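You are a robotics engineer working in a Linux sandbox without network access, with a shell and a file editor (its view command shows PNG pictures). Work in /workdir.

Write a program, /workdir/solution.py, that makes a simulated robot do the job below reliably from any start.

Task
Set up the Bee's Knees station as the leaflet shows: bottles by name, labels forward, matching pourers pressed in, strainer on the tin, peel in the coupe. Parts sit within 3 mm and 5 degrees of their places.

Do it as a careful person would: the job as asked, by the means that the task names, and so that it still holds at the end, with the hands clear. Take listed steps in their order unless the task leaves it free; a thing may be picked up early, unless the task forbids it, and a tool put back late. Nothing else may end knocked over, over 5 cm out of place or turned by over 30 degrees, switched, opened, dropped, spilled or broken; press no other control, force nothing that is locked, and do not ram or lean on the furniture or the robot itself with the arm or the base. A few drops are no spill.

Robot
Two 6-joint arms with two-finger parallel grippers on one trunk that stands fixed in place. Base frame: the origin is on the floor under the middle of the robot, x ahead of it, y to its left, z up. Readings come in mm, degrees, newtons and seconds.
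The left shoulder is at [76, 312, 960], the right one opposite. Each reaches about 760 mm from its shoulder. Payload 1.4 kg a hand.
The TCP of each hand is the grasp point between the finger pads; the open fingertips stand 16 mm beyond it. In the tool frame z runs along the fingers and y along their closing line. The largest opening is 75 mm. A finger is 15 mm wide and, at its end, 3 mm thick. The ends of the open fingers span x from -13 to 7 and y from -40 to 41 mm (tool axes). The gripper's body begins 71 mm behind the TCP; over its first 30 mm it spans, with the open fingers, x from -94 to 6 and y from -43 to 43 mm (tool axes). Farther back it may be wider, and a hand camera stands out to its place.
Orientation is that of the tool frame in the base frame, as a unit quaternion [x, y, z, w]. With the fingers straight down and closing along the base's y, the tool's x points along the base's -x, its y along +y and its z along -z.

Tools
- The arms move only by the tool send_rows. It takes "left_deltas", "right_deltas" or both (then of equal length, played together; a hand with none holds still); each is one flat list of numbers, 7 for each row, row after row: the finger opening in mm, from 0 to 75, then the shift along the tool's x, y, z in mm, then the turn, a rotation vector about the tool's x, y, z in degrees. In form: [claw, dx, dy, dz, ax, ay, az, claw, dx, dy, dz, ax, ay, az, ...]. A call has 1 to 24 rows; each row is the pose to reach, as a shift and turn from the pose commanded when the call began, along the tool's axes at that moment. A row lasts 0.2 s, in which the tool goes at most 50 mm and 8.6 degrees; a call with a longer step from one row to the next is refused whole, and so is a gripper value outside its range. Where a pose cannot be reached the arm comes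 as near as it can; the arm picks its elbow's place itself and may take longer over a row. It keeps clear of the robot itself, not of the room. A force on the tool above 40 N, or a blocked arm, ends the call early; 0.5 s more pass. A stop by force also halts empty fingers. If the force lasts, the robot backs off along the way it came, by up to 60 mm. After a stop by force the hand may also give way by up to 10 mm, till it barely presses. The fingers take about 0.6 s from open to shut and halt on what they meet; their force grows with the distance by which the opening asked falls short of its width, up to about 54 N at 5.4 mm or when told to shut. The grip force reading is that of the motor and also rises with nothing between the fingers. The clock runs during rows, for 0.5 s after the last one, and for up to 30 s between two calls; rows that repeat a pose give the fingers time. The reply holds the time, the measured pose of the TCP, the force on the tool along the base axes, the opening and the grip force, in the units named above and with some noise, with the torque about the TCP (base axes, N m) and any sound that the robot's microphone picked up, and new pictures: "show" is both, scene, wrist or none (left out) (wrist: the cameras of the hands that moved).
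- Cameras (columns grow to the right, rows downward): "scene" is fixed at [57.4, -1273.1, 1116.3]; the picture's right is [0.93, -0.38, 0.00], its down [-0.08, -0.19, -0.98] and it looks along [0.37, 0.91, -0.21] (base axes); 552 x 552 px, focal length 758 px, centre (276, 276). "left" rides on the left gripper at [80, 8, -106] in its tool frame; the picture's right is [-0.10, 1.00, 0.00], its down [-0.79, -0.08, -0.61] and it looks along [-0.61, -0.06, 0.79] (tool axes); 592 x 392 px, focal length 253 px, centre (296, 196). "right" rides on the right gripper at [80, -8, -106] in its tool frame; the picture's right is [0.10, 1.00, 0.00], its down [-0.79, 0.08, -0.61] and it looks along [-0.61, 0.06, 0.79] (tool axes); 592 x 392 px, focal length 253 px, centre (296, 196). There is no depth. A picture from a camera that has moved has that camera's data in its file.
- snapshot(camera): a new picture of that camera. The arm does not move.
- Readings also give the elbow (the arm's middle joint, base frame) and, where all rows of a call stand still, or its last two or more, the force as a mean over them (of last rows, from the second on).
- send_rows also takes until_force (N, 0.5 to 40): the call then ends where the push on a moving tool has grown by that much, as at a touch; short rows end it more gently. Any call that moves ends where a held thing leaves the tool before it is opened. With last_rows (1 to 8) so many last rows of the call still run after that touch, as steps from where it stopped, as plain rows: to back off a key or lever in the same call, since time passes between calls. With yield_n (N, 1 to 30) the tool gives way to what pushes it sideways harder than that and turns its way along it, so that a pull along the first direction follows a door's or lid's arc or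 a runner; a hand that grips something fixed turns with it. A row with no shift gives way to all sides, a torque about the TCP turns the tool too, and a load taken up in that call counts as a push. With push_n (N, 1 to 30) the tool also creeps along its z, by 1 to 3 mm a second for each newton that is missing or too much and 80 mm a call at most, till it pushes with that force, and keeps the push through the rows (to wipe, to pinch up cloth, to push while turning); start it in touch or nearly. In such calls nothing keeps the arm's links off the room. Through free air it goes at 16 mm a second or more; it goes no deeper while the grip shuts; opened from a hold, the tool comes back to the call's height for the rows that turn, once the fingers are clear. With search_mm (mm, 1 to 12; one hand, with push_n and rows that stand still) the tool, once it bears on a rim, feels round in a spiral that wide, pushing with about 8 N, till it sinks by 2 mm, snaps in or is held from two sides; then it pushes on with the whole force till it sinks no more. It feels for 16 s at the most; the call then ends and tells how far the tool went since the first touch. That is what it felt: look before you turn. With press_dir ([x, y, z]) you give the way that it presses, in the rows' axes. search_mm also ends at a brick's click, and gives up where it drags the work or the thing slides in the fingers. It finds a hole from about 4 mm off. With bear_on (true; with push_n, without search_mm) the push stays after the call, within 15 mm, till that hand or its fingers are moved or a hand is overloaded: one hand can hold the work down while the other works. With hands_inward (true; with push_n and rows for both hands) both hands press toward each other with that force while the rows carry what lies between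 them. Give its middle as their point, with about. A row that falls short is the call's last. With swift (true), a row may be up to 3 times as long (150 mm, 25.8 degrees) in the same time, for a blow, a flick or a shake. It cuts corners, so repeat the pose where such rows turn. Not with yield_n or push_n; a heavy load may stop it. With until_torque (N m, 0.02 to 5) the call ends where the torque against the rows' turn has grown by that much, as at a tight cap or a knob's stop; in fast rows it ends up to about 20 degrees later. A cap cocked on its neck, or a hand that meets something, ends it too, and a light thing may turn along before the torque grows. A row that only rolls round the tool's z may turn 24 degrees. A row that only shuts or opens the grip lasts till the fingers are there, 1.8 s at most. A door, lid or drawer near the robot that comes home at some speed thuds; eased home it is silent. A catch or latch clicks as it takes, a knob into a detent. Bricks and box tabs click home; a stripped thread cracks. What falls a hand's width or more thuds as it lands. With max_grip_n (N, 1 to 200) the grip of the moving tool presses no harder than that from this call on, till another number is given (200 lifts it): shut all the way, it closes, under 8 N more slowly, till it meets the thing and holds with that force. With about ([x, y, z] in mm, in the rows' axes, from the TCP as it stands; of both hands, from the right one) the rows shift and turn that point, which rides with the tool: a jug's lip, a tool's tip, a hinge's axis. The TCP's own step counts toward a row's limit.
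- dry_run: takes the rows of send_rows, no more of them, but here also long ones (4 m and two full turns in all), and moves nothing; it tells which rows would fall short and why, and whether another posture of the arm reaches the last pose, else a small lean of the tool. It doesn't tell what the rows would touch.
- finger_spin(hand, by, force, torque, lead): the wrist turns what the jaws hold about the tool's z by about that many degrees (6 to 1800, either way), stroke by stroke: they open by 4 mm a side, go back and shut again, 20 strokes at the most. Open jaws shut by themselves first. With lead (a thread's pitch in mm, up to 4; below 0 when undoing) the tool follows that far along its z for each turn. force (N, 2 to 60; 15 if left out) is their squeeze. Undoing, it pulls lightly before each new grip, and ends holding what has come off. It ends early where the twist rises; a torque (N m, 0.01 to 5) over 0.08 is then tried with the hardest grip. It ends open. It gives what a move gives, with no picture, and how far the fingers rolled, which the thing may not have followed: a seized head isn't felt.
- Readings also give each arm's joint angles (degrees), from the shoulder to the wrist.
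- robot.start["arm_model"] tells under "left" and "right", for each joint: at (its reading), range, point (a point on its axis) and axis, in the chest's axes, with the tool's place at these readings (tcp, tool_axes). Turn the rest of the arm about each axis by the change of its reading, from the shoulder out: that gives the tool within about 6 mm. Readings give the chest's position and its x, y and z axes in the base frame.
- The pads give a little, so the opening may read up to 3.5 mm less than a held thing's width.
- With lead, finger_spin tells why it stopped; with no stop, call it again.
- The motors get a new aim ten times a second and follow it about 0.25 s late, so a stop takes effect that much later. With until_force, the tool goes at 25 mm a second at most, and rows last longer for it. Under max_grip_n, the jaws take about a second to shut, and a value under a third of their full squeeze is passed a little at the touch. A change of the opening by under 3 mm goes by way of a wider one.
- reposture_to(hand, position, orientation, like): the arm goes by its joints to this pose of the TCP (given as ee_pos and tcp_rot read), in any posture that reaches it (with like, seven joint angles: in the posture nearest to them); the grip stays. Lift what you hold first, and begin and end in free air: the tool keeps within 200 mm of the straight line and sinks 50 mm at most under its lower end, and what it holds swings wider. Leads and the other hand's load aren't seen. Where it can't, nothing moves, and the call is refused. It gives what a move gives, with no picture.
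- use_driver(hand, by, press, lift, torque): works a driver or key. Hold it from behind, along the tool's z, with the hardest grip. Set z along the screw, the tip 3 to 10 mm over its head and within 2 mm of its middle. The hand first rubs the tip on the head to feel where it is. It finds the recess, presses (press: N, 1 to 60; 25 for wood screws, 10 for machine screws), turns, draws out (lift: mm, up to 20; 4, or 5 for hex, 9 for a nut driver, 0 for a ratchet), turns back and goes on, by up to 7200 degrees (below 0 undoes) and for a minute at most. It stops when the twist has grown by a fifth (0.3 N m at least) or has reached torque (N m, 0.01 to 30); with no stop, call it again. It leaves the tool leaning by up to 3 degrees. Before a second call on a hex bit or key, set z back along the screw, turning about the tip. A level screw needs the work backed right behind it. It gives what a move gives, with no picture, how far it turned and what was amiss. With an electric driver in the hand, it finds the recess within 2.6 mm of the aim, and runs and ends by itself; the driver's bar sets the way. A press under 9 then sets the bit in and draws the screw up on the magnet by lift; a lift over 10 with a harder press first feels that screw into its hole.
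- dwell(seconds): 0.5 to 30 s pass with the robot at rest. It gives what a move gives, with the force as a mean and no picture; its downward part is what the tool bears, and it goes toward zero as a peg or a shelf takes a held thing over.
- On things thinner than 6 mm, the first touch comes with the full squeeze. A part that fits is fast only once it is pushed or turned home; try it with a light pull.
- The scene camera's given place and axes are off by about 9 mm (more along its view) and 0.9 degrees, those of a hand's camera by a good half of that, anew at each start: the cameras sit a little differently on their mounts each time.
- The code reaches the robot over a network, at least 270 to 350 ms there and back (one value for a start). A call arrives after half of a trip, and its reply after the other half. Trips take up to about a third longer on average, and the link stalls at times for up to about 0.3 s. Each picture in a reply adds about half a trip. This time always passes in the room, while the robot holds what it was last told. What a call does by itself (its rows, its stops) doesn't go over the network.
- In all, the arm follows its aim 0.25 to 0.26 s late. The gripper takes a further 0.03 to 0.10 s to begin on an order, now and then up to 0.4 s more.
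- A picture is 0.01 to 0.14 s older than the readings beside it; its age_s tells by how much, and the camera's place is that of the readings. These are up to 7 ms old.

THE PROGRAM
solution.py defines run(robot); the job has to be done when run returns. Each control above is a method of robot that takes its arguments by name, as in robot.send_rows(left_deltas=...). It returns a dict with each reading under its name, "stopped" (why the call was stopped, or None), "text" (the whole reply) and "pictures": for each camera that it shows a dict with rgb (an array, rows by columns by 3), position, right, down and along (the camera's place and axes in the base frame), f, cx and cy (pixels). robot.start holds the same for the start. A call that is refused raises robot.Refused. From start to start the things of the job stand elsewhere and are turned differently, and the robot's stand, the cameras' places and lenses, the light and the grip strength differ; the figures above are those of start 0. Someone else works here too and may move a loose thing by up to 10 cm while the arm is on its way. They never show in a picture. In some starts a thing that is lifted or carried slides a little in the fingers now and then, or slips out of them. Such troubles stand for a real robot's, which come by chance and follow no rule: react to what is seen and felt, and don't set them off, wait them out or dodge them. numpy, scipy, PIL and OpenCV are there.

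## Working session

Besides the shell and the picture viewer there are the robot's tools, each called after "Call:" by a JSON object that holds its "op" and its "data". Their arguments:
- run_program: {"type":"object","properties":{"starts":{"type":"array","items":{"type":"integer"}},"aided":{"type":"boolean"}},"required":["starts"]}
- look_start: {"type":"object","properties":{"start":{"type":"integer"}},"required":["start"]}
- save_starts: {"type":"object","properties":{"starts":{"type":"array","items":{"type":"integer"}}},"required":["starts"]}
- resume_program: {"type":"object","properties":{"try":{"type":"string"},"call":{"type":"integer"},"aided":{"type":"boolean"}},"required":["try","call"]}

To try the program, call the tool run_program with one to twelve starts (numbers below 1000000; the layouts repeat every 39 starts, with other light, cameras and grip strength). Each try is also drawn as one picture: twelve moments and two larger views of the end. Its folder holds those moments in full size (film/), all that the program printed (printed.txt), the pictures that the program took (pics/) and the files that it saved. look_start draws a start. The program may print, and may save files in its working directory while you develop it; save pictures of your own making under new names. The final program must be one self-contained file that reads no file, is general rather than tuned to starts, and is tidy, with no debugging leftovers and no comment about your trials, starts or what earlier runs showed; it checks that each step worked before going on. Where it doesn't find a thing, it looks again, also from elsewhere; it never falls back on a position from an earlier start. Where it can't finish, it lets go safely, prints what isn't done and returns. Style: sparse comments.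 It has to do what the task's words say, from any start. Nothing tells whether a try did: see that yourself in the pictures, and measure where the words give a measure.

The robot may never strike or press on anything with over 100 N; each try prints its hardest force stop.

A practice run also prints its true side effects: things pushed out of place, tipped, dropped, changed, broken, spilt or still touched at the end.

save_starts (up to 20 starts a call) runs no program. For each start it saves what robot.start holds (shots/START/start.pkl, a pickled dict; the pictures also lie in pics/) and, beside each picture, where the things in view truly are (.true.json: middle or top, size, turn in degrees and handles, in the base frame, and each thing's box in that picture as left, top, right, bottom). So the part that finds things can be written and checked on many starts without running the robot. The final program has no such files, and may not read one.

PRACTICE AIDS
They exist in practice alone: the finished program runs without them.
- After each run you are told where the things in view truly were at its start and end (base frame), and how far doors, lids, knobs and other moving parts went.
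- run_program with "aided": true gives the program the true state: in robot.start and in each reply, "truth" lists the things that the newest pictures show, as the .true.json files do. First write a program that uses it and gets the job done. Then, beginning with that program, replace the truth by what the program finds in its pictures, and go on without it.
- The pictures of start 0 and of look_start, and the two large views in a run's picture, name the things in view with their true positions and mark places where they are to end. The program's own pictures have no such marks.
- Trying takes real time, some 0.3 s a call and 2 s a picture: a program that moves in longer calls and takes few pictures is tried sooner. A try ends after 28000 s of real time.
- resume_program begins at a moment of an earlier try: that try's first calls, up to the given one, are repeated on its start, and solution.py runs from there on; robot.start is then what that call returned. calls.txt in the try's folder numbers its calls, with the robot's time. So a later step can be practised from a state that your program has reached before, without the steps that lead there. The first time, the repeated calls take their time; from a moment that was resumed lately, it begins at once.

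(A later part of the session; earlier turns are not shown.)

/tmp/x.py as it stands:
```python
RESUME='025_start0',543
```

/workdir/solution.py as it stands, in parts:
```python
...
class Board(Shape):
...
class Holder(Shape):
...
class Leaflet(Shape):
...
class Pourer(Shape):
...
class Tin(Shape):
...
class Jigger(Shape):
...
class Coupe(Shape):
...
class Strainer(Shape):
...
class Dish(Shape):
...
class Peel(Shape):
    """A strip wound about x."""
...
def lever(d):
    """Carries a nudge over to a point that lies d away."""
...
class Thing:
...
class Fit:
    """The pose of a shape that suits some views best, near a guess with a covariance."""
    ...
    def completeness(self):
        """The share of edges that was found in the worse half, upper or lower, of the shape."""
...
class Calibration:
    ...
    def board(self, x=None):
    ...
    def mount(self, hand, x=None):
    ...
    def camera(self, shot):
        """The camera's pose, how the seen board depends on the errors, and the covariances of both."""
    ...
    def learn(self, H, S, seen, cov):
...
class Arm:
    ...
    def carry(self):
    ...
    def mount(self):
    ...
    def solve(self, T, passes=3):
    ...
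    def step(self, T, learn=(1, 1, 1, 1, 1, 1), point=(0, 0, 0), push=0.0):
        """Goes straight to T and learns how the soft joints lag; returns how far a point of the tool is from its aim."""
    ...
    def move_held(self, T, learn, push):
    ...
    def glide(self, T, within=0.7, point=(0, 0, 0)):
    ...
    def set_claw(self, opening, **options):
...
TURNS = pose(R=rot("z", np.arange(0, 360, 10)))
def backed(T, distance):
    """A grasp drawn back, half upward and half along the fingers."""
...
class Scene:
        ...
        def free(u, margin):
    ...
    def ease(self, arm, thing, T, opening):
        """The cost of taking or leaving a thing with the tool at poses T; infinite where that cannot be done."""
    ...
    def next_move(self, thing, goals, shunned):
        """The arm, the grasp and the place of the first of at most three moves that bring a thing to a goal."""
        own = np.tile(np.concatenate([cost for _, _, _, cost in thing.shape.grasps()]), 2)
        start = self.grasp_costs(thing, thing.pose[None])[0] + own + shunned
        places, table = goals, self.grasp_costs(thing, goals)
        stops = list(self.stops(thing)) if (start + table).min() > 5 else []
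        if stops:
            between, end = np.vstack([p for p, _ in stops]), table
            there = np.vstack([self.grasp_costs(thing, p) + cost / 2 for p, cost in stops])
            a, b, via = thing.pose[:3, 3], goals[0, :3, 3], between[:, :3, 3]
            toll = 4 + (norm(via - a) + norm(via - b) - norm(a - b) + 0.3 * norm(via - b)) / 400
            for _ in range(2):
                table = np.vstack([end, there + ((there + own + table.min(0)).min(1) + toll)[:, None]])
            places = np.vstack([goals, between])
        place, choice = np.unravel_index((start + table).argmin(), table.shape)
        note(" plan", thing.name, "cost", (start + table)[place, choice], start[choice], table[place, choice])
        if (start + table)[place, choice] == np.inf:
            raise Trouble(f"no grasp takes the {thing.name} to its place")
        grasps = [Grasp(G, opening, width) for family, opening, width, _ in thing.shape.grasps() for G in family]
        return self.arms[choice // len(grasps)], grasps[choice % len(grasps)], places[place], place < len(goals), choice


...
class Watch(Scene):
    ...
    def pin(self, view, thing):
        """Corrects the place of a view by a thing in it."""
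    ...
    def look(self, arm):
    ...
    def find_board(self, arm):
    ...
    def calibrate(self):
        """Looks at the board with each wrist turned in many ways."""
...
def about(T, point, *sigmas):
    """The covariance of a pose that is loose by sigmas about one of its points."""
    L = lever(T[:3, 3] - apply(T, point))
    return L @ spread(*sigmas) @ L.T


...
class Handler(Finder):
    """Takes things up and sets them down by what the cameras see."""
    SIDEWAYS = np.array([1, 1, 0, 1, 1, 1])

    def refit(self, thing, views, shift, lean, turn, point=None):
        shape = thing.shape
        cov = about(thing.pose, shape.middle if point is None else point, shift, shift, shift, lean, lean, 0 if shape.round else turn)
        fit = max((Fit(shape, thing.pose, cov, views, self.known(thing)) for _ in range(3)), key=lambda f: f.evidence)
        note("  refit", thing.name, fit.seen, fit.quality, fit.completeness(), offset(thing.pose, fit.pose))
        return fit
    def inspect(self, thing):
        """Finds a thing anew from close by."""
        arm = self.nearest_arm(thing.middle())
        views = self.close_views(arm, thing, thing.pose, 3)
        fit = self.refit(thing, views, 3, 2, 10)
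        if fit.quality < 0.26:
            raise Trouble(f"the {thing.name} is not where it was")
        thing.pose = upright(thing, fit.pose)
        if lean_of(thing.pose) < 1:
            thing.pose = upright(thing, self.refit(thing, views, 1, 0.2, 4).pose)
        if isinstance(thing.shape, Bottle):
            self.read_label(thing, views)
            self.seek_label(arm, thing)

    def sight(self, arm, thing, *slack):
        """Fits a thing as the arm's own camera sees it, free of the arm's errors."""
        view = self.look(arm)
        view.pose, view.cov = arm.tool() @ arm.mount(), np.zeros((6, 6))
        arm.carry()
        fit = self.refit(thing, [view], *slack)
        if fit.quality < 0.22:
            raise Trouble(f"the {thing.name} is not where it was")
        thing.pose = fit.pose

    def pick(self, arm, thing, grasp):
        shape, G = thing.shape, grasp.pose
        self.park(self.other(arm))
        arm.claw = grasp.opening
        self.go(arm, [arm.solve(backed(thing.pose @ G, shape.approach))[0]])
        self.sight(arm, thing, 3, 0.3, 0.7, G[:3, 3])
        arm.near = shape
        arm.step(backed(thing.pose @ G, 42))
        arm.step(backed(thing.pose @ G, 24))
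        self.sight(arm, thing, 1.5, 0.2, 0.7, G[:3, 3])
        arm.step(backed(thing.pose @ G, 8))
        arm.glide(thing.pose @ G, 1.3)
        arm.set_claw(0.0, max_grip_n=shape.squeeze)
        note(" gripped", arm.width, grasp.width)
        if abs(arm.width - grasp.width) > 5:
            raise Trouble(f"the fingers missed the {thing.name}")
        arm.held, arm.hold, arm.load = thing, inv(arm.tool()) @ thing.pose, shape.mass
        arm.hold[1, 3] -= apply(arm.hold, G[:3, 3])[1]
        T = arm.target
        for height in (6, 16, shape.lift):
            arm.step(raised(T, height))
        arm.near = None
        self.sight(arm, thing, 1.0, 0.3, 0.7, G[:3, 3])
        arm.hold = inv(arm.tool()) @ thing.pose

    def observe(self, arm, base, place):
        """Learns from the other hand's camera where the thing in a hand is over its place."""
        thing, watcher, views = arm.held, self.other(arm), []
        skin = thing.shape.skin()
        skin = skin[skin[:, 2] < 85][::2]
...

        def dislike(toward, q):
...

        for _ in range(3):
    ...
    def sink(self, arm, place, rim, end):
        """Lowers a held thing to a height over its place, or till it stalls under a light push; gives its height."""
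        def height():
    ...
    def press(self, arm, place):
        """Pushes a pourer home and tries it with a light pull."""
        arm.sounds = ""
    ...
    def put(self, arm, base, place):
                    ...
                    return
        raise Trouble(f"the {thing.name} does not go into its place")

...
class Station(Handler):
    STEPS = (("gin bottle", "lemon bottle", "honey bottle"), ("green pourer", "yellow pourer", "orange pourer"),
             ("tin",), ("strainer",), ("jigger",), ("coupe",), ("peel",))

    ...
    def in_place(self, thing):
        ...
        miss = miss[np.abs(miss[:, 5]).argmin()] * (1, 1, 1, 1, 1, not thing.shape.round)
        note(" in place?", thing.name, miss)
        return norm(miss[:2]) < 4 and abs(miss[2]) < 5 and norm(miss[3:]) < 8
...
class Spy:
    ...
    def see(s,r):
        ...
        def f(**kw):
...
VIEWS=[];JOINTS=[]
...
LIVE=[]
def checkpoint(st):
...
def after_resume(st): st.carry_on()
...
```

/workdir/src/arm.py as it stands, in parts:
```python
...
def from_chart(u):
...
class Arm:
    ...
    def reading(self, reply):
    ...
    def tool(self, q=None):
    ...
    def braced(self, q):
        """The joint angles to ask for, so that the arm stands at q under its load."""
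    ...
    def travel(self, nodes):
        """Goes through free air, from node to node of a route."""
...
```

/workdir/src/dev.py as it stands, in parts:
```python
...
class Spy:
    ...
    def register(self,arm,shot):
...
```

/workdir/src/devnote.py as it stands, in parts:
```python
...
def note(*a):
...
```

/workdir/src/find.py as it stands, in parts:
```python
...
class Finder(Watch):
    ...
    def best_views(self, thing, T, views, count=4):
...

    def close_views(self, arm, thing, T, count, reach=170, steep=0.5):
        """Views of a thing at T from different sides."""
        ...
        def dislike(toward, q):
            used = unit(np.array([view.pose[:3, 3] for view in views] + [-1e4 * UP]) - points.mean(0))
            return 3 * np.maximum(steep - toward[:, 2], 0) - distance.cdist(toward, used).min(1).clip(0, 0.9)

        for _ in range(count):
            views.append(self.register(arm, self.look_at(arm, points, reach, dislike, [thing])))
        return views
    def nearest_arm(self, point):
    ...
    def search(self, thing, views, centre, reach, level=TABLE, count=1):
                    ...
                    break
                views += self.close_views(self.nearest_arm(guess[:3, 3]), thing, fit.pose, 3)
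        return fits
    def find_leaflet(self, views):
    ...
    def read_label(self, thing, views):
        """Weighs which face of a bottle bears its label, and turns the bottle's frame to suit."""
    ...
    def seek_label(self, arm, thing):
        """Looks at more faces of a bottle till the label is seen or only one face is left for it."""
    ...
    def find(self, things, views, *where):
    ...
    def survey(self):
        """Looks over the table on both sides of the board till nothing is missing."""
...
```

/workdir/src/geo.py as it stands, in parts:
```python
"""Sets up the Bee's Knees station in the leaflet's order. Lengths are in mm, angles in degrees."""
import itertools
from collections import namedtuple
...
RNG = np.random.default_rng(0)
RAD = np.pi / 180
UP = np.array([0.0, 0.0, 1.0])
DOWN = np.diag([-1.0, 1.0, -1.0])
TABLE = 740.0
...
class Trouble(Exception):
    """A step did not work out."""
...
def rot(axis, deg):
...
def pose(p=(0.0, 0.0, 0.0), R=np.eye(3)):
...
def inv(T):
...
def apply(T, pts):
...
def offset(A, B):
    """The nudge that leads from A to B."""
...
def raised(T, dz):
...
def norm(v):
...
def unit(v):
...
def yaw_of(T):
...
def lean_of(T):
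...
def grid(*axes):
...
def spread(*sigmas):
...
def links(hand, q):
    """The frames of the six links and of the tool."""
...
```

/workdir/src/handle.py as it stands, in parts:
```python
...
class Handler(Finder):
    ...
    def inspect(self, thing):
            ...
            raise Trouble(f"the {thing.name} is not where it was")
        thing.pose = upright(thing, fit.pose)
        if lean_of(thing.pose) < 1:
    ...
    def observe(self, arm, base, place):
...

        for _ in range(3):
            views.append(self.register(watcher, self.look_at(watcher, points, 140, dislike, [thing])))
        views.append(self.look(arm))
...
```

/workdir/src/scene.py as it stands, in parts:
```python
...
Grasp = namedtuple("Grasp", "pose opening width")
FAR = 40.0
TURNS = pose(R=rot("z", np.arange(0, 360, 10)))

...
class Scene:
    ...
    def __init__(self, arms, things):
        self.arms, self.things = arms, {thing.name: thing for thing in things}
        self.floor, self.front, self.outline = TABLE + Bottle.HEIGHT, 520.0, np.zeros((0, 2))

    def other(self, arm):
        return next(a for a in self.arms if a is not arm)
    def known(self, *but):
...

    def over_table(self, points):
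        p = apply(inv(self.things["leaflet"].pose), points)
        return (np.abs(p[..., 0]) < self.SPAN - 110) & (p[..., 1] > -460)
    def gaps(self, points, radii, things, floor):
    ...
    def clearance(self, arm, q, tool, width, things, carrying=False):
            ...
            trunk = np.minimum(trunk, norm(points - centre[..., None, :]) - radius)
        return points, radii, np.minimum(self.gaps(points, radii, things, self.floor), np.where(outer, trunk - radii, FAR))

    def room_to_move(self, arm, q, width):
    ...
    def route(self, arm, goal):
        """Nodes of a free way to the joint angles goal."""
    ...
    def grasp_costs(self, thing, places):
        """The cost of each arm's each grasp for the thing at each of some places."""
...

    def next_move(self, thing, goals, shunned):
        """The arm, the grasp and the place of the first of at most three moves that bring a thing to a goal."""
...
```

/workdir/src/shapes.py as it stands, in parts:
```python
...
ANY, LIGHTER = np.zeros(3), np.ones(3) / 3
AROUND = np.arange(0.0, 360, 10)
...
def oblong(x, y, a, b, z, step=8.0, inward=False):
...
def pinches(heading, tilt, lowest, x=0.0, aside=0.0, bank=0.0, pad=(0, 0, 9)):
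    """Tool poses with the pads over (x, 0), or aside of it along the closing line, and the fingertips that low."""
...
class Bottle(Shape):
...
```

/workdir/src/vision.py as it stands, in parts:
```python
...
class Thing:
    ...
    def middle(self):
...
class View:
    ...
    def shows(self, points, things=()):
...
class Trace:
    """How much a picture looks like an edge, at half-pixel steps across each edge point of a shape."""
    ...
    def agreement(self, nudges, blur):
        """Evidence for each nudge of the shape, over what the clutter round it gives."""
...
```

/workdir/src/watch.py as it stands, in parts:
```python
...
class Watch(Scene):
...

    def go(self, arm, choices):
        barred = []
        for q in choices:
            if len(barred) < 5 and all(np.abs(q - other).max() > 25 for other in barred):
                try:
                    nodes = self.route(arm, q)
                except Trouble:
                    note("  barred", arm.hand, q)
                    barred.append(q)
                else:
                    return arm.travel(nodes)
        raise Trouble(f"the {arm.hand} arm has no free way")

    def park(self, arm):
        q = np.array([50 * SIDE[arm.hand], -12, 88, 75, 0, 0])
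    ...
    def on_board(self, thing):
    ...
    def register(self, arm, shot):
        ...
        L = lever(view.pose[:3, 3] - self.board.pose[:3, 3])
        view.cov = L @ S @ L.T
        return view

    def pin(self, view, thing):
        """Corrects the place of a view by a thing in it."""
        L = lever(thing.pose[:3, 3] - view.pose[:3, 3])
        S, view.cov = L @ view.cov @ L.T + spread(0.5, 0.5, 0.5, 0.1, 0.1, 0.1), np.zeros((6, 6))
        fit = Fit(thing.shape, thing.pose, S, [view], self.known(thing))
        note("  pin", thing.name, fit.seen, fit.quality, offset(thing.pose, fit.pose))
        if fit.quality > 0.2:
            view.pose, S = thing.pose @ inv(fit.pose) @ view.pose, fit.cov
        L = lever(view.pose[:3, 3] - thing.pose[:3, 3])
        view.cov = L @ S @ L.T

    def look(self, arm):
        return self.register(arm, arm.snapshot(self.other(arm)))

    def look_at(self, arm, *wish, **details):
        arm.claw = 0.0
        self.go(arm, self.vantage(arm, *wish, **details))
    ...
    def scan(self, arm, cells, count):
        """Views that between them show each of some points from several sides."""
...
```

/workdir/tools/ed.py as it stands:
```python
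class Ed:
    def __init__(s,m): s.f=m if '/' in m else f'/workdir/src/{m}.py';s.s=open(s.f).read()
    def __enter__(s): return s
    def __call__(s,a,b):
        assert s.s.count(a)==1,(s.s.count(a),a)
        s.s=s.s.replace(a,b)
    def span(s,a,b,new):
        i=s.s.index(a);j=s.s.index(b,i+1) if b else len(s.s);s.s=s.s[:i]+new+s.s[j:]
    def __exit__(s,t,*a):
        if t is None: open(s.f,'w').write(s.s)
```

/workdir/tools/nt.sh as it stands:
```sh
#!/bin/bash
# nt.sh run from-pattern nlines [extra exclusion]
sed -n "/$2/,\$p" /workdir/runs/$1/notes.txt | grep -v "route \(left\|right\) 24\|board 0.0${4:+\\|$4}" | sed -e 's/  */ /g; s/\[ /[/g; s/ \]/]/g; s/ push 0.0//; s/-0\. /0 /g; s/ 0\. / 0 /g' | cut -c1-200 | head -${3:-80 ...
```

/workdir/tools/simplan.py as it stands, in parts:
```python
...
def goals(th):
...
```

```bash
cd /workdir; python - <<'E'
import sys;sys.path.insert(0,'/workdir/tools')
from ed import Ed
with Ed('geo') as e:
    e('''    """A step did not work out."""
''','''    """A step did not work out."""


class Slip(Trouble):
    """A thing has left the fingers."""
''')
with Ed('shapes') as e:
    e("WIND = (7.3, 12.8, 4.6, 2.0, -275.0, 4.0)","WIND = (7.2, 12.8, 4.8, 1.7, -272.0, 3.0)")
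    e("    approach, lift, depth = 60.0, 32.0, 14.0\n","    approach, lift, hover, depth = 60.0, 32.0, 22.0, 14.0\n    steep, slack = 0.5, 3.5\n")
    e("approach, lift, depth = 80.0, 34.0, 18.0","approach, lift, hover, depth = 80.0, 34.0, 26.0, 18.0")
    e("    mass, push, depth = 0.04, 1.5, 10.0\n","    mass, push = 0.04, 1.5\n    hover, depth, slack = 18.0, 10.0, 2.5\n")
    e("    approach, lift, depth = 80.0, 70.0, 0.0\n","    approach, lift, hover, depth = 80.0, 70.0, 58.0, 0.0\n    steep, slack = 0.9, 2.5\n")
    e("heading, tilt = grid(AROUND, (0, 15, 30, 40, 50, 60, 70))\n        on_spout = (np.abs(np.sin(heading * RAD)) > 0.8) & (tilt < 45)",
      "heading, tilt = grid(AROUND, (-75, -60, -45, -20, 0, 15, 30, 40, 50, 60, 70, 80))\n        on_spout = (np.abs(np.sin(heading * RAD)) > 0.8) & (np.abs(tilt) < 45)")
    e("""grid(AROUND, (0, 15, 30, 45), (1, -1))
        rim = pinches(heading, tilt, 102, aside=36 * side, bank=-4.3 * side), 26, 1.5, 0.3 + tilt / 90""",
      """grid(AROUND, (0, 15, 30, 45, 55), (1, -1))
        rim = pinches(heading, tilt, 105, 0, 36 * side, -4.3 * side, (-5, 0, 3)), 26, 4, np.abs(tilt - 15) / 60""")
    e("75, 66, 0.5 + 0 * tilt)]","75, 69, 1.5 + 0 * tilt)]")
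    e("pinches(heading, tilt, 105, aside=43 * side), 24, 3,","pinches(heading, tilt, 105, aside=42.5 * side, pad=(-5, 0, 3)), 24, 4,")
    e("""[(pinches(heading, tilt, 3.0), 28, 16, np.abs(tilt - 15) / 60),
                (pinches(heading + 90, tilt, 3.0), 42, 31, 1.5 + np.abs(tilt - 15) / 60)]""",
      """[(pinches(heading, tilt, 3.5), 24, 15, np.abs(tilt - 5) / 60),
                (pinches(heading + 90, tilt, 3.5), 40, 30, 1.5 + np.abs(tilt - 5) / 60)]""")
    e("""    INKS = ((0.6, -0.6, 0.0), (-0.3, -0.4, 0.5), (-0.6, 0.0, 0.4))
""","""    INKS = ((0.6, -0.6, 0.0), (-0.3, -0.4, 0.5), (-0.6, 0.0, 0.4))
    outline = oblong(0, 0, 150, 100, TOP, 12)
""")
    e("""        top = oblong(0, 0, 150, 100, self.TOP, 12)
        self.curves = [(top, LIGHTER, 1.0, (-2, 0)), (top, -LIGHTER, 1.0, (0.15, 2)),""","""        self.curves = [(self.outline, LIGHTER, 1.0, (-2, 0)), (self.outline, -LIGHTER, 1.0, (0.15, 2)),""")
with Ed('vision') as e:
    e("        self.name, self.shape, self.pose = name, shape, T\n","        self.name, self.shape, self.pose = name, shape, T\n        self.doubt, self.shunned = 0.0, []\n")
with Ed('arm') as e:
    e("self.held, self.hold, self.load, self.near = None, None, 0.0, None","self.held, self.hold, self.load = None, None, 0.0\n        self.near, self.grasp, self.source = None, None, None")
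    e("""    def send(self, path):
""","""    def halt(self, reply):
        self.command, self.target, self.lag, self.adrift = self.reading(reply), self.tool(), np.zeros(6), True

    def send(self, path, wanted=None):
""")
    e("""        if fault:
            self.command, self.target, self.lag, self.adrift = self.reading(reply), self.tool(), np.zeros(6), True
            raise Trouble(f"the {self.hand} arm stopped: {fault}")
""","""        thing = self.held
        if thing and self.width < 0.4 * self.grasp.width:
            self.held, self.load = None, 0.0
        elif wanted is not None and norm(offset(links(self.hand, wanted)[-1], self.reading(reply))[:3]) > 15 + 30 * self.load:
            fault = fault or "it is off its way"
        if fault:
            self.command, self.target, self.lag, self.adrift = self.reading(reply), self.tool(), np.zeros(6), True
        if thing is not self.held:
            raise Slip(f"the {thing.name} slipped out of the fingers")
        if fault:
            raise Trouble(f"the {self.hand} arm stopped: {fault}")
""")
    e("""    def halt(self, reply):
        self.command, self.target, self.lag, self.adrift = self.reading(reply), self.tool(), np.zeros(6), True

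""","")
    e("""                self.send([self.braced(q) for q in from_chart(a + np.outer(share, b - a))])
""","""                path = from_chart(a + np.outer(share, b - a))
                self.send([self.braced(q) for q in path], path[-1])
""")
E
grep -n "held thing\|left the\|leaves" -r runs/*/calls.txt runs/*/notes.txt runs/*/printed.txt | head; grep -h "REPLY" runs/*/notes.txt | cut -c1-220 | tail -12
```

```text
  REPLY 257 None {'left hand would fall short': "row 13 (row 13: the arm would meet the robot's body; short by 8.0 mm and 0.0 degrees; no clear posture reaches the last pose from here)"}
  REPLY 258 None {'left hand would fall short': "row 12, 13, 14, 15, 16, 17, 18, 19, 20, 21, 22, 23, 24 (row 12: the arm would meet the robot's body; short by 11.0 mm and 0.0 degrees; another posture of the arm reaches t
  REPLY 259 None {'left hand would fall short': "row 18, 19, 20, 21, 22, 23, 24 (row 18: the arm would meet the robot's body; short by 9.0 mm and 0.0 degrees; no clear posture reaches the last pose from here)"}
  REPLY 260 None {'left hand would fall short': "row 16, 17, 18, 19, 20, 21, 22, 23, 24 (row 16: the arm would meet the robot's body; short by 4.0 mm and 0.0 degrees; no clear posture reaches the last pose from here; it 
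  REPLY 261 None {'left hand would fall short': "row 12, 13, 14, 15, 16, 17, 18, 19, 20, 21, 22 (row 12: the arm would meet the robot's body; short by 8.0 mm and 0.0 degrees; no clear posture reaches the last pose from h
  REPLY 262 None {'every row is in reach': ''}
  REPLY 604 None {'heard': 'snap'}
  REPLY 608 stopped in row 1 (right hand): the arm was blocked; the commanded pose is now the measured one {'stops so far': 1, 'stopped in row 1 (right hand)': 'the arm was blocked; the commanded pose is now the measured
  REPLY 607 None {'heard': 'snap'}
  REPLY 612 None {'heard': 'snap'}
  REPLY 685 None {'heard': 'snap'}
  REPLY 777 None {'heard': 'snap'}
```

```bash
cd /workdir; python - <<'E'
import sys;sys.path.insert(0,'/workdir/tools')
from ed import Ed
with Ed('vision') as e:
    e("self.doubt, self.shunned = 0.0, []","self.doubt, self.shunned, self.fast = 0.0, [], False")
with Ed('scene') as e:
    e('''FAR = 40.0
''','''Move = namedtuple("Move", "thing arm grasp place cost")
FAR = 40.0
''')
    e("""        self.floor, self.front, self.outline = TABLE + Bottle.HEIGHT, 520.0, np.zeros((0, 2))
""","""        self.floor, self.front, self.outline = TABLE + Bottle.HEIGHT, 520.0, np.zeros((0, 2))
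        self.hazards = {}
""")
    e("""    def over_table(self, points):
""",'''    def keep_off(self, thing):
        """Keeps the arms above all places that a thing may have got to."""
        half = thing.shape.half
        self.hazards[thing] = thing.middle()[:2], 100 + half[:2].max(), TABLE + 2 * half[2] + 6

    def over_table(self, points):
''')
    e("""        return points, radii, np.minimum(self.gaps(points, radii, things, self.floor), np.where(outer, trunk - radii, FAR))
""","""        gap = np.minimum(self.gaps(points, radii, things, self.floor), np.where(outer, trunk - radii, FAR))
        for centre, radius, top in self.hazards.values():
            gap = np.minimum(gap, points[..., 2] - radii - top + 2 * np.maximum(norm(points[..., :2] - centre) - radius, 0))
        return points, radii, gap
""")
    e.span("    def next_move(",None,'''    def next_move(self, thing, goals):
        """The first of at most three moves that bring a thing to a goal; its cost is infinite if there are none."""
        families = thing.shape.grasps()
        grasps = [Grasp(G, opening, width) for family, opening, width, _ in families for G in family]
        own = np.tile(np.concatenate([cost for _, _, _, cost in families]), (2, 1))
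        for arm, grasp in thing.shunned:
            unlike = norm(offset(grasp.pose, np.array([g.pose for g in grasps])))
            own[self.arms.index(arm)] += 1.5 * np.exp(-(unlike / 35) ** 2)
        own = own.ravel()
        start = self.grasp_costs(thing, thing.pose[None])[0] + own
        places, table = goals, self.grasp_costs(thing, goals)
        stops = list(self.stops(thing)) if (start + table).min() > 5 and start.min() < np.inf else []
        if stops:
            between, end = np.vstack([p for p, _ in stops]), table
            there = np.vstack([self.grasp_costs(thing, p) + cost / 2 for p, cost in stops])
            a, b, via = thing.pose[:3, 3], goals[0, :3, 3], between[:, :3, 3]
            toll = 4 + (norm(via - a) + norm(via - b) - norm(a - b) + 0.3 * norm(via - b)) / 400
            for _ in range(2):
                table = np.vstack([end, there + ((there + own + table.min(0)).min(1) + toll)[:, None]])
            places = np.vstack([goals, between])
        total = start + table
        place, choice = np.unravel_index(total.argmin(), total.shape)
        note(" plan", thing.name, "cost", total[place, choice], start[choice], table[place, choice])
        return Move(thing, self.arms[choice // len(grasps)], grasps[choice % len(grasps)], places[place], total[place, choice])
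''')
with Ed('watch') as e:
    e.span("    def go(","    def park(",'''    def go(self, arm, choices):
        """Takes an arm to the first of some postures that it can get to."""
        for _ in range(4):
            try:
                return arm.travel(self.route(arm, choices[0]))
            except Slip:
                raise
            except Trouble as trouble:
                note("  barred", trouble, choices[0])
                choices = [q for q in choices if np.abs(q - choices[0]).max() > 25] or choices
        raise Trouble(f"the {arm.hand} arm has no free way")

''')
    e("""        view.cov = L @ S @ L.T
        return view
""",'''        view.cov = L @ S @ L.T
        self.audit(view)
        return view

    def audit(self, view):
        """Casts doubt on the things that a view does not show where they should be."""
        shifts = RNG.normal(size=(150, 6)) * (2, 2, 1.5, 0, 0, 0)
        for thing in self.known(self.things["leaflet"], *(arm.held for arm in self.arms)):
            skin, others = apply(thing.pose, thing.shape.skin()[::2]), self.known(thing)
            if norm(thing.middle() - view.pose[:3, 3]) > 420 or view.shows(skin, others).mean() < 0.6:
                continue
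            trace = Trace(view, thing.shape, thing.pose, spread(2, 2, 2, 0, 0, 0), others)
            if len(trace.weight) > 20:
                score = trace.agreement(shifts, 1.0).max() / trace.weight.sum()
                thing.doubt = max(thing.doubt + (0.2 - score) / 0.08, min(thing.doubt, 0.0))
                note("  doubt", thing.name, score, thing.doubt) if score < 0.2 else 0
                if thing.doubt > 1 and not self.on_board(thing):
                    self.keep_off(thing)
''')
with Ed('find') as e:
    e("def close_views(self, arm, thing, T, count, reach=170, steep=0.5):","def close_views(self, arm, thing, T):")
    e("return 3 * np.maximum(steep - toward[:, 2], 0) -","return 1.5 * np.maximum((1 - toward[:, 2]) / (1 - thing.shape.steep), 1) -")
    e("""        for _ in range(count):
            views.append(self.register(arm, self.look_at(arm, points, reach, dislike, [thing])))""","""        for _ in range(3):
            views.append(self.register(arm, self.look_at(arm, points, 170, dislike, [thing])))""")
    e("thing, fit.pose, 3)","thing, fit.pose)")
    e.s+='''
    def refind(self, thing, levels):
        """Looks for a thing round the place where it was, then all over the table."""
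        before, centre = thing.pose, thing.middle()
        riders = [t for t in self.known(thing) if thing is self.board and self.on_board(t)]
        self.keep_off(thing)
        cells = np.column_stack(grid(*np.arange(-105, 106, 42) + centre[:2, None], TABLE + thing.shape.half[2] * np.array([0.5, 2])))
        views = self.scan(self.nearest_arm(centre), cells[self.gaps(cells, 0.0, self.known(), 0.0) > 0], 6)
        try:
            thing.pose = None
            for level in levels:
                if thing.pose is None:
                    self.find([thing], views, centre, (190, 190), level)
            if thing.pose is None:
                self.survey()
        finally:
            if thing.pose is None:
                thing.pose = before
        note("  refound", thing.name, offset(before, thing.pose))
'''
E
```

```text
(no output)
```

```bash
cd /workdir; python - <<'E'
import sys;sys.path.insert(0,'/workdir/tools')
from ed import Ed
with Ed('find') as e:
    e("        riders = [t for t in self.known(thing) if thing is self.board and self.on_board(t)]\n","")
with Ed('watch') as e:
    e("""            shift = self.calibration.board() @ inv(self.board.pose)
            for thing in self.known(*(a.held for a in self.arms)):
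                if self.on_board(thing):
                    thing.pose = shift @ thing.pose
            self.board.pose = self.calibration.board()
""","""            self.follow_board()
""")
    e("""    def register(self""",'''    def follow_board(self):
        for thing in self.known(self.board, *(arm.held for arm in self.arms)):
            if self.on_board(thing):
                thing.pose = self.calibration.board() @ inv(self.board.pose) @ thing.pose
        self.board.pose = self.calibration.board()

    def register(self''')
    e("""                    self.board.pose = self.calibration.board()
                    self.calibration.learn(*self.calibration.camera(shot)[1:], fit.pose, fit.cov + spread(2, 2, 2, 0.3, 0.3, 0.3))
                    self.board.pose = self.calibration.board()
""","""                    self.calibration.learn(*self.calibration.camera(shot)[1:], fit.pose, fit.cov + spread(2, 2, 2, 0.3, 0.3, 0.3))
                    self.follow_board()
""")
E
cat > src/handle.py <<'E'
from find import *
# ---------------------------------------------------------------- handling things


def about(T, point, *sigmas):
    """The covariance of a pose that is loose by sigmas about one of its points."""
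    L = lever(T[:3, 3] - apply(T, point))
    return L @ spread(*sigmas) @ L.T


def sliding(arm):
    """The covariance of a held thing that may have slid between the pads."""
    tool = arm.tool()
    L = lever(arm.held.pose[:3, 3] - tool[:3, 3]) @ np.kron(np.eye(2), tool[:3, :3])
    return L @ spread(5, 0, 5, 0, 7, 0) @ L.T


def upright(thing, T):
    if lean_of(T) > 4:
        return T
    middle = pose(thing.shape.middle)
    return pose((T @ middle)[:3, 3], rot("z", yaw_of(T))) @ inv(middle)


class Handler(Finder):
    """Takes things up and sets them down by what the cameras see."""
    SIDEWAYS = np.array([1, 1, 0, 1, 1, 1])

    def refit(self, thing, views, shift, lean, turn, point=None, least=0.22):
        """Fits a thing near its supposed pose, or farther off where that suits the views clearly better."""
        shape, others = thing.shape, self.known(thing)
        cov = about(thing.pose, shape.middle if point is None else point, shift, shift, shift, lean, lean, 0 if shape.round else turn)
        wide = 3 * cov + next((sliding(arm) for arm in self.arms if arm.held is thing), spread(2 * shift, 2 * shift, 0, 0, 0, 0))
        fit, far = (max((Fit(shape, thing.pose, c, views, others) for _ in range(3)), key=lambda f: f.evidence) for c in (cov, wide))
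        note("  refit", thing.name, fit.seen, fit.quality, fit.completeness(), offset(thing.pose, fit.pose), "far", far.evidence / (fit.evidence + 1e-6))
        if far.evidence > 1.12 * fit.evidence:
            fit = far
            note("  FAR", fit.quality, fit.completeness(), offset(thing.pose, fit.pose))
        if fit.quality < least:
            raise Trouble(f"the {thing.name} is not where it was")
        thing.pose = fit.pose

    def inspect(self, thing):
        """Measures a thing from close by."""
        arm = self.nearest_arm(thing.middle())
        views = self.close_views(arm, thing, thing.pose)
        thing.doubt = 2.0
        self.refit(thing, views, 3, 2, 10, least=0.25)
        thing.pose = upright(thing, thing.pose)
        if lean_of(thing.pose) < 1:
            self.refit(thing, views, 1, 0.2, 4)
            thing.pose = upright(thing, thing.pose)
        thing.doubt = -0.5
        self.hazards.pop(thing, None)
        if isinstance(thing.shape, Bottle):
            self.read_label(thing, views)
            self.seek_label(arm, thing)

    def sight(self, arm, thing, *slack):
        """Fits a thing as the arm's own camera sees it, free of the arm's errors."""
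        view = self.look(arm)
        view.pose, view.cov = arm.tool() @ arm.mount(), np.zeros((6, 6))
        arm.carry()
        self.refit(thing, [view], *slack, arm.grasp.pose[:3, 3])

    def pick(self, arm, thing, grasp):
        shape, G = thing.shape, grasp.pose
        self.park(self.other(arm))
        arm.claw, arm.grasp = grasp.opening, grasp
        self.go(arm, [arm.solve(backed(thing.pose @ G, shape.approach))[0]])
        self.sight(arm, thing, 3, 0.3, 0.7)
        if self.hazards:
            raise Trouble("something has been moved")
        arm.near = shape
        arm.step(backed(thing.pose @ G, 42))
        arm.step(backed(thing.pose @ G, 24))
        self.sight(arm, thing, 1.5, 0.2, 0.7)
        arm.step(backed(thing.pose @ G, 8))
        arm.glide(thing.pose @ G, 1.3)
        arm.set_claw(0.0, max_grip_n=shape.squeeze)
        note(" gripped", arm.width, grasp.width)
        if abs(arm.width - grasp.width) > 5 or arm.width < 0.4 * grasp.width:
            raise Trouble(f"the fingers missed the {thing.name}")
        arm.held, arm.hold, arm.load, arm.source = thing, inv(arm.tool()) @ thing.pose, shape.mass, thing.pose
        arm.hold[1, 3] -= apply(arm.hold, G[:3, 3])[1]
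        T = arm.target
        for height in (6, 16, shape.lift):
            if arm.step(raised(T, height))[2] > 16:
                thing.fast = True
                arm.step(T)
                self.let_go(arm)
                raise Trouble(f"the {thing.name} is fast")
        arm.near = None
        self.sight(arm, thing, 1.0, 0.3, 0.7)
        arm.hold = inv(arm.tool()) @ thing.pose

    def observe(self, arm, base, place):
        """Learns from the other hand's camera where the thing in a hand is over its place."""
        thing, watcher, views = arm.held, self.other(arm), []
        skin = thing.shape.skin()
        skin = skin[skin[:, 2] < 85][::2]
        points = np.vstack([apply(thing.pose, skin), apply(raised(place, thing.shape.hover - 6), skin * (1, 1, 0))])

        def dislike(toward, q):
            used = unit(np.array([(view.pose[:3, 3] - place[:3, 3]) * (1, 1, 0) for view in views] + [UP]))
            return 2 * np.abs(toward[:, 2] - 0.5) + 2.5 * np.abs(unit(toward * (1, 1, 0)) @ used.T).max(1) ** 2

        for _ in range(3):
            with contextlib.suppress(Trouble):
                views.append(self.register(watcher, self.look_at(watcher, points, 140, dislike, [thing])))
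        views.append(self.look(arm))
        if base is not self.board:
            self.refit(base, views, 1.0, 0.2, 0.5, least=0.18)
            for view in views:
                self.pin(view, base)
        self.refit(thing, views, 1.5, 1.5, 3, inv(arm.hold)[:3, 3])
        arm.hold = inv(arm.tool()) @ thing.pose

    def sink(self, arm, place, rim, end):
        """Lowers a held thing to a height over its place, or till it stalls under a light push; gives its height."""
        def height():
            return (arm.held.pose - place)[2, 3]

        push, miss = 0.0, np.zeros(6)
        for _ in range(40):
            before = height()
            if before < end or push > arm.held.shape.push:
                break
            above = before > rim - 1.5
            pace = 4.0 if not above else 0.0 if rim and rim + 1 < before < rim + 4 and norm(miss[:2]) > 0.8 else 2.0
            miss = arm.move_held(raised(place, before - pace), self.SIDEWAYS * above, push)
            sunk = before - height()
            push = 1.3 * push + 0.3 if sunk < 0.2 * pace else 0.5 * push if sunk > pace + 1 else push
        note(" down", height())
        return height()

    def press(self, arm, place):
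        """Pushes a pourer home and tries it with a light pull."""
        with contextlib.suppress(Trouble):
            for push in (3.0, 6.0, 8.0, 10.0, 12.0):
                if push < 9 or "snap" not in arm.sounds:
                    arm.move_held(raised(place, (arm.held.pose - place)[2, 3]), self.SIDEWAYS, push)
                    note(" pressed", push, (arm.held.pose - place)[2, 3], arm.sounds)
        if arm.held:
            arm.lag = np.zeros(6)
            arm.move_held(place, np.zeros(6), -2.0)
            note(" pulled", (arm.held.pose - place)[2, 3])
            arm.held.fast = (arm.held.pose - place)[2, 3] < 3.5
            return arm.held.fast
        raise Slip("the pourer slipped out of the fingers")

    def insert(self, arm, base, place):
        """Makes one try at lowering the held thing into its seat; tells whether it is in."""
        thing, shape, seat = arm.held, arm.held.shape, place[:3, 3] - base.pose[:3, 3]
        arm.glide(raised(place, shape.hover) @ inv(arm.hold), 2.0, arm.hold[:3, 3])
        self.observe(arm, base, place)
        place[:3, 3] = base.pose[:3, 3] + seat
        if norm(offset(thing.pose, raised(place, shape.hover))) > 7:
            return False
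        arm.glide(raised(place, shape.depth + 6) @ inv(arm.hold), 1.2, arm.hold[:3, 3])
        arm.sounds = ""
        if self.sink(arm, place, shape.depth, 0.5) > max(shape.depth - 6, 4):
            return False
        return not isinstance(base.shape, Bottle) or self.press(arm, place)

    def put(self, arm, base, place):
        """Sets the held thing down, on the table or in its seat on a base, and lets go."""
        thing, shape, place = arm.held, arm.held.shape, place.copy()
        self.park(self.other(arm))
        self.go(arm, [arm.solve(raised(place, shape.lift) @ inv(arm.hold))[0]])
        arm.near = shape
        if base is None:
            with contextlib.suppress(Trouble):
                self.sight(arm, thing, 1.0, 0.3, 0.7)
                arm.hold = inv(arm.tool()) @ thing.pose
            arm.glide(raised(place, 8) @ inv(arm.hold), 2.0, arm.hold[:3, 3])
            self.sink(arm, place, 0.0, -3.0)
            return self.let_go(arm)
        for _ in range(6):
            try:
                if self.insert(arm, base, place):
                    break
            except Slip:
                raise
            except Trouble as trouble:
                note(" again:", trouble)
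                arm.step(raised(place, shape.lift) @ inv(arm.hold))
        else:
            raise Trouble(f"the {thing.name} does not go into its place")
        self.let_go(arm)

    def let_go(self, arm):
        arm.target = arm.tool()
        for share in (0.5, 0.0) if arm.load > 0.1 else (0.0,):
            arm.load, arm.lag = share * arm.load, share * arm.lag
            arm.step(arm.target, np.zeros(6))
        arm.held = None
        arm.set_claw(arm.grasp.opening)
        with contextlib.suppress(Trouble):
            self.park(self.other(arm))
        shape, arm.near = arm.near, None
        arm.step(backed(arm.target, shape.approach))
E
cat > src/station.py <<'E'
from handle import *
# ---------------------------------------------------------------- the job


class Station(Handler):
    BOTTLES = ("gin bottle", "lemon bottle", "honey bottle")
    POURERS = ("green pourer", "yellow pourer", "orange pourer")
    ORDER = BOTTLES + POURERS + ("tin", "strainer", "jigger", "coupe", "peel")

    def __init__(self, robot):
        shapes = {
            "board": Board(), "leaflet": Leaflet(), "holder": Holder(), "tin": Tin(), "jigger": Jigger(),
            "strainer": Strainer(), "dish": Dish(), "coupe": Coupe(),
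            "gin bottle": Bottle((-0.35, 0.14), (-0.03, -0.05)), "lemon bottle": Bottle((0.11, 0.9), (-0.05, 0.2)),
            "honey bottle": Bottle((0.41, 0.25), (0.13, 0.07)),
            "green pourer": Pourer(158, 0.4), "yellow pourer": Pourer(50, 0.7), "orange pourer": Pourer(16, 0.6), "peel": Peel()}
        super().__init__(robot, [Thing(name, shape) for name, shape in shapes.items()])
        seats = {"strainer": ("tin", (0, 0, 110), 180), "peel": ("coupe", (0, 0, 71), 0)}
        for x, bottle, pourer, tool in zip(Board.COLUMNS, self.BOTTLES, self.POURERS, ("tin", "jigger", "coupe")):
            seats[bottle] = "board", (x, Board.BACK, Board.FLOOR), 0
            seats[pourer] = bottle, (0, 0, Bottle.HEIGHT - Pourer.PLUG), 0
            seats[tool] = "board", (x, Board.FRONT, Board.FLOOR), 0
        self.seats = {self.things[name]: (self.things[seats[name][0]], *seats[name][1:]) for name in self.ORDER}
        self.done = []

    def todo(self):
        return [thing for thing in self.seats if thing not in self.done]

    def goals(self, thing):
        base, at, yaw = self.seats[thing]
        yaw += yaw_of(self.board.pose + base.pose * (not base.shape.round))
        return pose(base.pose[:3, 3] + self.board.pose[:3, :3] @ at, rot("z", yaw)) @ TURNS[::1 if thing.shape.round else 18 if isinstance(thing.shape, Peel) else 36]

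    def in_place(self, thing, within=5.0):
        middle = pose(thing.shape.middle)
        miss = offset(thing.pose @ middle, self.goals(thing) @ middle)
        miss = miss[np.abs(miss[:, 5]).argmin()] * (1, 1, 1, 1, 1, not thing.shape.round)
        note(" in place?", thing.name, miss)
        if isinstance(thing.shape, Pourer) and not thing.fast:
            return False
        return norm(miss[:2]) < thing.shape.slack and abs(miss[2]) < 3.5 and norm(miss[3:]) < within

    def transfer(self, move, base=None):
        thing, arm, grasp, place, _ = move
        note("MOVE", thing.name, arm.hand, grasp.pose[:3, 3], lean_of(grasp.pose), "to", place[:3, 3], yaw_of(place), base and base.name)
        thing.shunned.append((arm, grasp))
        self.pick(arm, thing, grasp)
        self.put(arm, self.base_under(thing, place), place)
        thing.shunned.pop()

    def base_under(self, thing, place):
        if norm((place - self.goals(thing)[0])[:3, 3]) < 10:
            return self.seats[thing][0]
        return self.things["holder"] if isinstance(thing.shape, Pourer) and lean_of(place) < 4 and place[2, 3] > TABLE + 3 else None

    def free_hands(self):
        """Sets down what a hand still holds and draws the hands back, after a step went wrong."""
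        for arm in self.arms:
            if arm.held:
                thing = arm.held
                if arm.near:
                    arm.near = None
                    arm.step(raised(arm.tool(), thing.shape.hover))
                groups = [(arm.source[None], 0.0), *self.stops(thing)]
                places = np.vstack([group for group, _ in groups])
                costs = np.concatenate([cost + self.ease(arm, thing, group @ inv(arm.hold), arm.grasp.opening) for group, cost in groups])
                place = places[(costs + norm((places - thing.pose)[:, :3, 3]) / 300).argmin()]
                note("SET DOWN", thing.name, place[:3, 3])
                self.put(arm, self.base_under(thing, place), place)
            elif arm.near:
                self.let_go(arm)

    def locate(self, thing):
        """Measures a thing, and looks for it if it is not where it was."""
        if thing is self.board:
            thing.doubt = -0.5
            return self.find_board(self.nearest_arm(thing.middle()))
        try:
            self.inspect(thing)
        except Trouble as trouble:
            note("REFIND", trouble)
            levels = [TABLE, TABLE + Board.TOP] + ([self.goals(thing)[0, 2, 3]] if thing in self.seats else [])
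            self.refind(thing, levels)
            self.inspect(thing)

    def settle_doubts(self):
        for thing in self.things.values():
            if thing.doubt > 1 or thing in self.hazards:
                note("DOUBT", thing.name, thing.doubt)
                self.locate(thing)
                if thing in self.done and not self.in_place(thing):
                    self.done.remove(thing)

    def make_room(self, thing):
        """Moves away a neighbour that keeps the hands from a thing."""
        for other in sorted(self.todo(), key=lambda t: norm(t.middle() - thing.middle()))[1:5]:
            T, other.pose = other.pose, raised(other.pose, -TABLE)
            helps = self.next_move(thing, self.goals(thing)).cost < np.inf
            other.pose = T
            far = [group for group, cost in self.stops(other) if norm((group[0] - thing.pose)[:3, 3]) > 160] if helps else []
            if far:
                self.locate(other)
                move = self.next_move(other, np.vstack(far))
                if move.cost < np.inf:
                    self.transfer(move)
                    return self.locate(other)
        raise Trouble(f"no grasp takes the {thing.name} to its place")

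    def bring(self, thing):
        """Moves a thing till it is seen in its place."""
        trouble = Trouble(f"the {thing.name} does not stay in its place")
        for attempt in range(9):
            try:
                self.free_hands()
                self.locate(thing)
                if self.in_place(thing, 3.2 + 0.2 * attempt) or thing.fast or any(self.seats[t][0] is thing for t in self.done):
                    return self.done.append(thing)
                self.settle_doubts()
                move = self.next_move(thing, self.goals(thing))
                if move.cost < np.inf:
                    self.transfer(move)
                else:
                    self.make_room(thing)
            except Trouble as error:
                note("TROUBLE", error)
                trouble = error
        raise trouble

    def next_thing(self):
        """The leaflet leaves only the order among the bottles free."""
        todo = self.todo()
        bottles = [thing for thing in todo if thing.name in self.BOTTLES]
        return next((b for b in bottles if len(bottles) > 1 and self.next_move(b, self.goals(b)).cost < np.inf), todo[0])

    def review(self):
        """Looks over the finished station and takes back what is no longer in its place."""
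        cells = np.vstack([apply(thing.pose, thing.shape.skin()[::8]) for thing in self.done])
        views = [view for arm in self.arms for view in self.scan(arm, cells, 3)]
        for thing in self.done:
            before = thing.pose
            try:
                self.refit(thing, self.best_views(thing, before, views), 1.5, 1, 3, least=0.0)
            except Trouble:
                thing.doubt = 2.0
            if norm(offset(before, upright(thing, thing.pose))) > 3:
                thing.doubt = 2.0
            thing.pose = before
        self.settle_doubts()

    def work(self):
        self.find_leaflet(self.calibrate())
        self.survey()
        self.carry_on()

    def carry_on(self):
        for _ in range(2):
            if self.todo():
                while self.todo():
                    self.bring(self.next_thing())
                self.review()

    def withdraw(self):
        for _ in range(3):
            with contextlib.suppress(Trouble):
                self.free_hands()
                for arm in self.arms:
                    self.park(arm)


def run(robot):
    station = Station(robot)
    try:
        station.work()
    except Trouble as trouble:
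        print(f"Stopped: {trouble}.")
    station.withdraw()
    amiss = [thing.name for thing in station.seats if thing not in station.done or not station.in_place(thing)]
    print(f"Not in place: {', '.join(amiss)}." if amiss else "The station is set up.")
E
sed -i 's/^import itertools/import contextlib\nimport itertools/' src/geo.py
python - <<'E'
import sys;sys.path.insert(0,'/workdir/tools')
from ed import Ed
with Ed('dev') as e:
    e("""    for a in st.arms: a.__dict__.setdefault('sounds','');a.__dict__.setdefault('near',None)
""","""    for a in st.arms:
        for k,v in dict(sounds='',near=None,grasp=None,source=None).items(): a.__dict__.setdefault(k,v)
    for t in st.things.values():
        for k,v in Thing('',None).__dict__.items(): t.__dict__.setdefault(k,v)
        if isinstance(t.shape,Board): t.shape=Board()
    if 'done' not in st.__dict__:
        todo=st.__dict__.pop('todo');st.hazards={};st.done=[st.things[n] for n in st.ORDER if n not in todo]
        st.seats={st.things[n]:(st.things[st.seats[n][0]],*st.seats[n][1:]) for n in st.ORDER}
        for t in st.done: t.fast='pourer' in t.name
""")
    e("def after_resume(st): st.carry_on()","def after_resume(st): st.carry_on();st.withdraw()")
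    e("""    pickle.dump((VIEWS,spy.calls)""","""    else: LIVE and note('END',checkpoint(LIVE[0]))
    pickle.dump((VIEWS,spy.calls)""")
E
echo "RESUME='027_start0',1186" > /tmp/x.py; python tools/build.py dev /tmp/x.py; python -m pyflakes solution.py 2>/dev/null | grep -v "may be undefined\|star" | head
```

```text
2169 lines
```

Call:
{"op": "resume_program", "data": {"try": "027_start0", "call": 1186, "aided": true}}

```text
start 0: the program ran to its end; ended at 2276 s after 97 calls; force stops 0; side effects: none; picture: runs/028_start0/film.png
truly, at the start (base frame, mm): station board middle [480.0, -45.0, 752.0], turned -90.0 degrees; gin service bottle middle [663.0, 230.0, 825.0], turned -99.0 degrees; lemon service bottle middle [571.0, 263.0, 825.0], turned 102.0 degrees; honey service bottle middle [546.0, 166.0, 825.0], turned 88.0 degrees; gold shaking tin middle [691.0, -406.0, 800.0], turned -167.0 degrees; gold strainer middle [477.0, -365.0, 746.0], turned -180.0 degrees; gold jigger middle [565.0, 383.0, 786.0], turned 145.0 degrees; service coupe middle [449.0, 294.0, 799.0], turned 175.0 degrees; lemon peel curl middle [420.0, -489.0, 752.0], turned -67.0 degrees; green pourer middle [502.0, -263.0, 788.0], turned -85.0 degrees; yellow pourer middle [432.0, -269.0, 788.0], turned -85.0 degrees; orange pourer middle [572.0, -257.0, 788.0], turned -85.0 degrees; pourer holder middle [502.0, -264.0, 752.0], turned -85.0 degrees; sugar lump middle [430.0, 593.0, 752.0], turned -75.0 degrees; sugar lump middle [430.0, 627.0, 752.0], turned -105.0 degrees; sugar dish middle [430.0, 610.0, 744.0], turned -90.0 degrees
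truly, at the end (base frame, mm): station board middle [481.0, -45.0, 752.0], turned -90.0 degrees; gin service bottle middle [536.0, 49.0, 834.0], turned -92.0 degrees; lemon service bottle middle [537.0, -46.0, 834.0], turned -89.0 degrees; honey service bottle middle [536.0, -139.0, 834.0], turned -90.0 degrees; gold shaking tin middle [429.0, 48.0, 809.0], turned -175.0 degrees; gold strainer middle [429.0, 87.0, 865.0], turned 90.0 degrees; gold jigger middle [431.0, -45.0, 795.0], turned 85.0 degrees; service coupe middle [431.0, -139.0, 808.0], turned 65.0 degrees; green pourer middle [536.0, 50.0, 943.0], turned -91.0 degrees; yellow pourer middle [537.0, -45.0, 943.0], turned -90.0 degrees; orange pourer middle [536.0, -138.0, 943.0], turned -87.0 degrees; peel dish middle [421.0, -488.0, 744.0], turned -87.0 degrees; sugar lump middle [430.0, 593.0, 752.0], turned -75.0 degrees; sugar dish middle [430.0, 610.0, 744.0], turned -90.0 degrees
real 119 cpu 9 calls 1283 pics 19
```

```bash
cd /workdir; tools/nt.sh 028_start0 "CHECKPOINT" 90 'step\|look\|pin '; python tools/trk.py 028_start0 peel 1180 1300;python tools/vw.py 028_start0 peel 0 1224 1228 1231 1234 1248 1252 1256 1260
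```

```text
CHECKPOINT 1186 peel
 refit peel 211.0 0.53 0.48 [-1.5 -0.5 2.2 -0.1 -0.1 -1.8] far 1.0
 refit peel 212.0 0.52 0.46 [-0.1 0 0 -0.1 0 0.] far 1.0
 in place? peel [9.3 350.2 75.7 0 0. -22.5]
 plan peel cost 1.02 0.54 0.48
MOVE peel right [3.1 0 20.9] 160.0 to [429.5 -134.2 819.9] -89.45 None
 refit peel 68.0 0.58 0.48 [-0.7 3.3 2.7 0.1 0 0.1] far 0.99
 refit peel 72.0 0.49 0.42 [-0.8 0.5 -0.1 0 0. -0.] far 1.0
 gripped 15.4 15
 refit peel 46.0 0.31 0.24 [-0.1 -0.2 0.6 -0.2 -0.1 -0.2] far 1.11
 refit coupe 333.5 0.41 0.38 [0.1 -0.4 0.6 -0.2 -0.2 -0.] far 1.0
 refit peel 162.5 0.22 0.08 [-0.8 1.2 0.2 -0.2 0.1 1.1] far 1.93
 FAR 0.25 0.19 [-1.6 4.5 -2.8 1.6 0.3 -2.6]
 down 0.28
 refit peel 215.0 0.46 0.45 [-0.2 -0.2 0.4 -1.7 0 0.2] far 1.01
 refit peel 217.0 0.43 0.42 [-0.1 -0.1 0.2 -0.2 0 0.4] far 1.01
 in place? peel [1.2 0 -1.2 0 0. -0.7]
 refit gin bottle 562.6 0.53 0.39 [-0.2 0.2 -0.3 0.2 0.2 0.4] far 1.0
 refit lemon bottle 429.4 0.57 0.4 [-0.3 -0.6 -0.2 -0.2 0.1 -0.1] far 1.0
 refit honey bottle 516.8 0.53 0.43 [-0.2 -0.4 0.4 0.1 0.1 -0.3] far 1.0
 refit green pourer 352.0 0.5 0.47 [0.3 0.1 -0.3 -0.5 0.4 -1.3] far 1.0
 refit yellow pourer 346.6 0.53 0.49 [0.3 -0.2 -0.6 -0.3 0 1.2] far 1.0
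 refit orange pourer 337.4 0.48 0.43 [0.6 -0.3 -1.5 -0.1 -0.2 1.4] far 1.0
 refit tin 235.2 0.52 0.52 [-0.1 -1.4 -1.2 -0.1 0.1 -0.] far 1.0
 refit strainer 344.0 0.7 0.7 [-0.3 -0.6 0.7 0.7 -0.8 0.2] far 1.0
 refit jigger 207.6 0.44 0.38 [-0.9 0.4 -1.8 -0.8 0.2 0.] far 0.96
 refit coupe 369.0 0.5 0.47 [0.5 -1. -0.2 -0.6 -0.5 0.] far 1.0
 refit peel 241.5 0.43 0.42 [-0.1 -0.4 -0.4 -1.7 0 -1.7] far 1.0
END 1283
1191 r  [420.0, -489.0, 752.0] tilt 176 err [ 0.4  0.8 -2. ] 1.3 lean 0.4
1195 r  [420.0, -489.0, 752.0] tilt 176 err [ 0.4  0.8 -2. ] 1.3 lean 0.4
1198 r  [420.0, -489.0, 752.0] tilt 176 err [ 0.4  0.8 -2. ] 1.3 lean 0.4
1201 r  [420.0, -489.0, 752.0] tilt 176 err [-1.2  0.3  0.1] -0.5 lean 0.0
1205 r  [420.0, -489.0, 752.0] tilt 176 err [-1.9  3.6  2.8] -0.4 lean 0.1
1214 r H [419.0, -489.0, 822.0] tilt 159 err [-2.2  4.7  2.5] 2.9 lean 0.2
1222 l H [430.0, -135.0, 884.0] tilt 159 err [ 2.4 -3.5  3.6] 1.8 lean 0.3
1227 l H [430.0, -135.0, 884.0] tilt 159 err [ 2.4 -3.5  3.6] 1.8 lean 0.3
1233 l H [430.0, -135.0, 883.0] tilt 159 err [ 2.4 -3.5  4.6] 1.8 lean 0.3
1235 r H [430.0, -135.0, 883.0] tilt 159 err [ 1.6 -3.5  3.1] 1.9 lean 0.2
1250 r  [430.0, -140.0, 829.0] tilt 161 err [0.7 1.  0.1] -0.8 lean 0.3
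1255 r  [430.0, -140.0, 829.0] tilt 161 err [0.7 1.  0.1] -0.8 lean 0.3
1259 r  [430.0, -140.0, 829.0] tilt 161 err [0.7 1.  0.1] -0.8 lean 0.3
1263 l  [430.0, -140.0, 829.0] tilt 161 err [0.3 0.9 0.7] -0.3 lean 0.0
1266 l  [430.0, -140.0, 829.0] tilt 161 err [0.3 0.9 0.7] -0.3 lean 0.0
1270 l  [430.0, -140.0, 829.0] tilt 161 err [0.3 0.9 0.7] -0.3 lean 0.0
1275 r  [430.0, -140.0, 829.0] tilt 161 err [0.3 0.9 0.7] -0.3 lean 0.0
1279 r  [430.0, -140.0, 829.0] tilt 161 err [0.3 0.9 0.7] -0.3 lean 0.0
1282 r  [430.0, -140.0, 829.0] tilt 161 err [0.3 0.9 0.7] -0.3 lean 0.0
```

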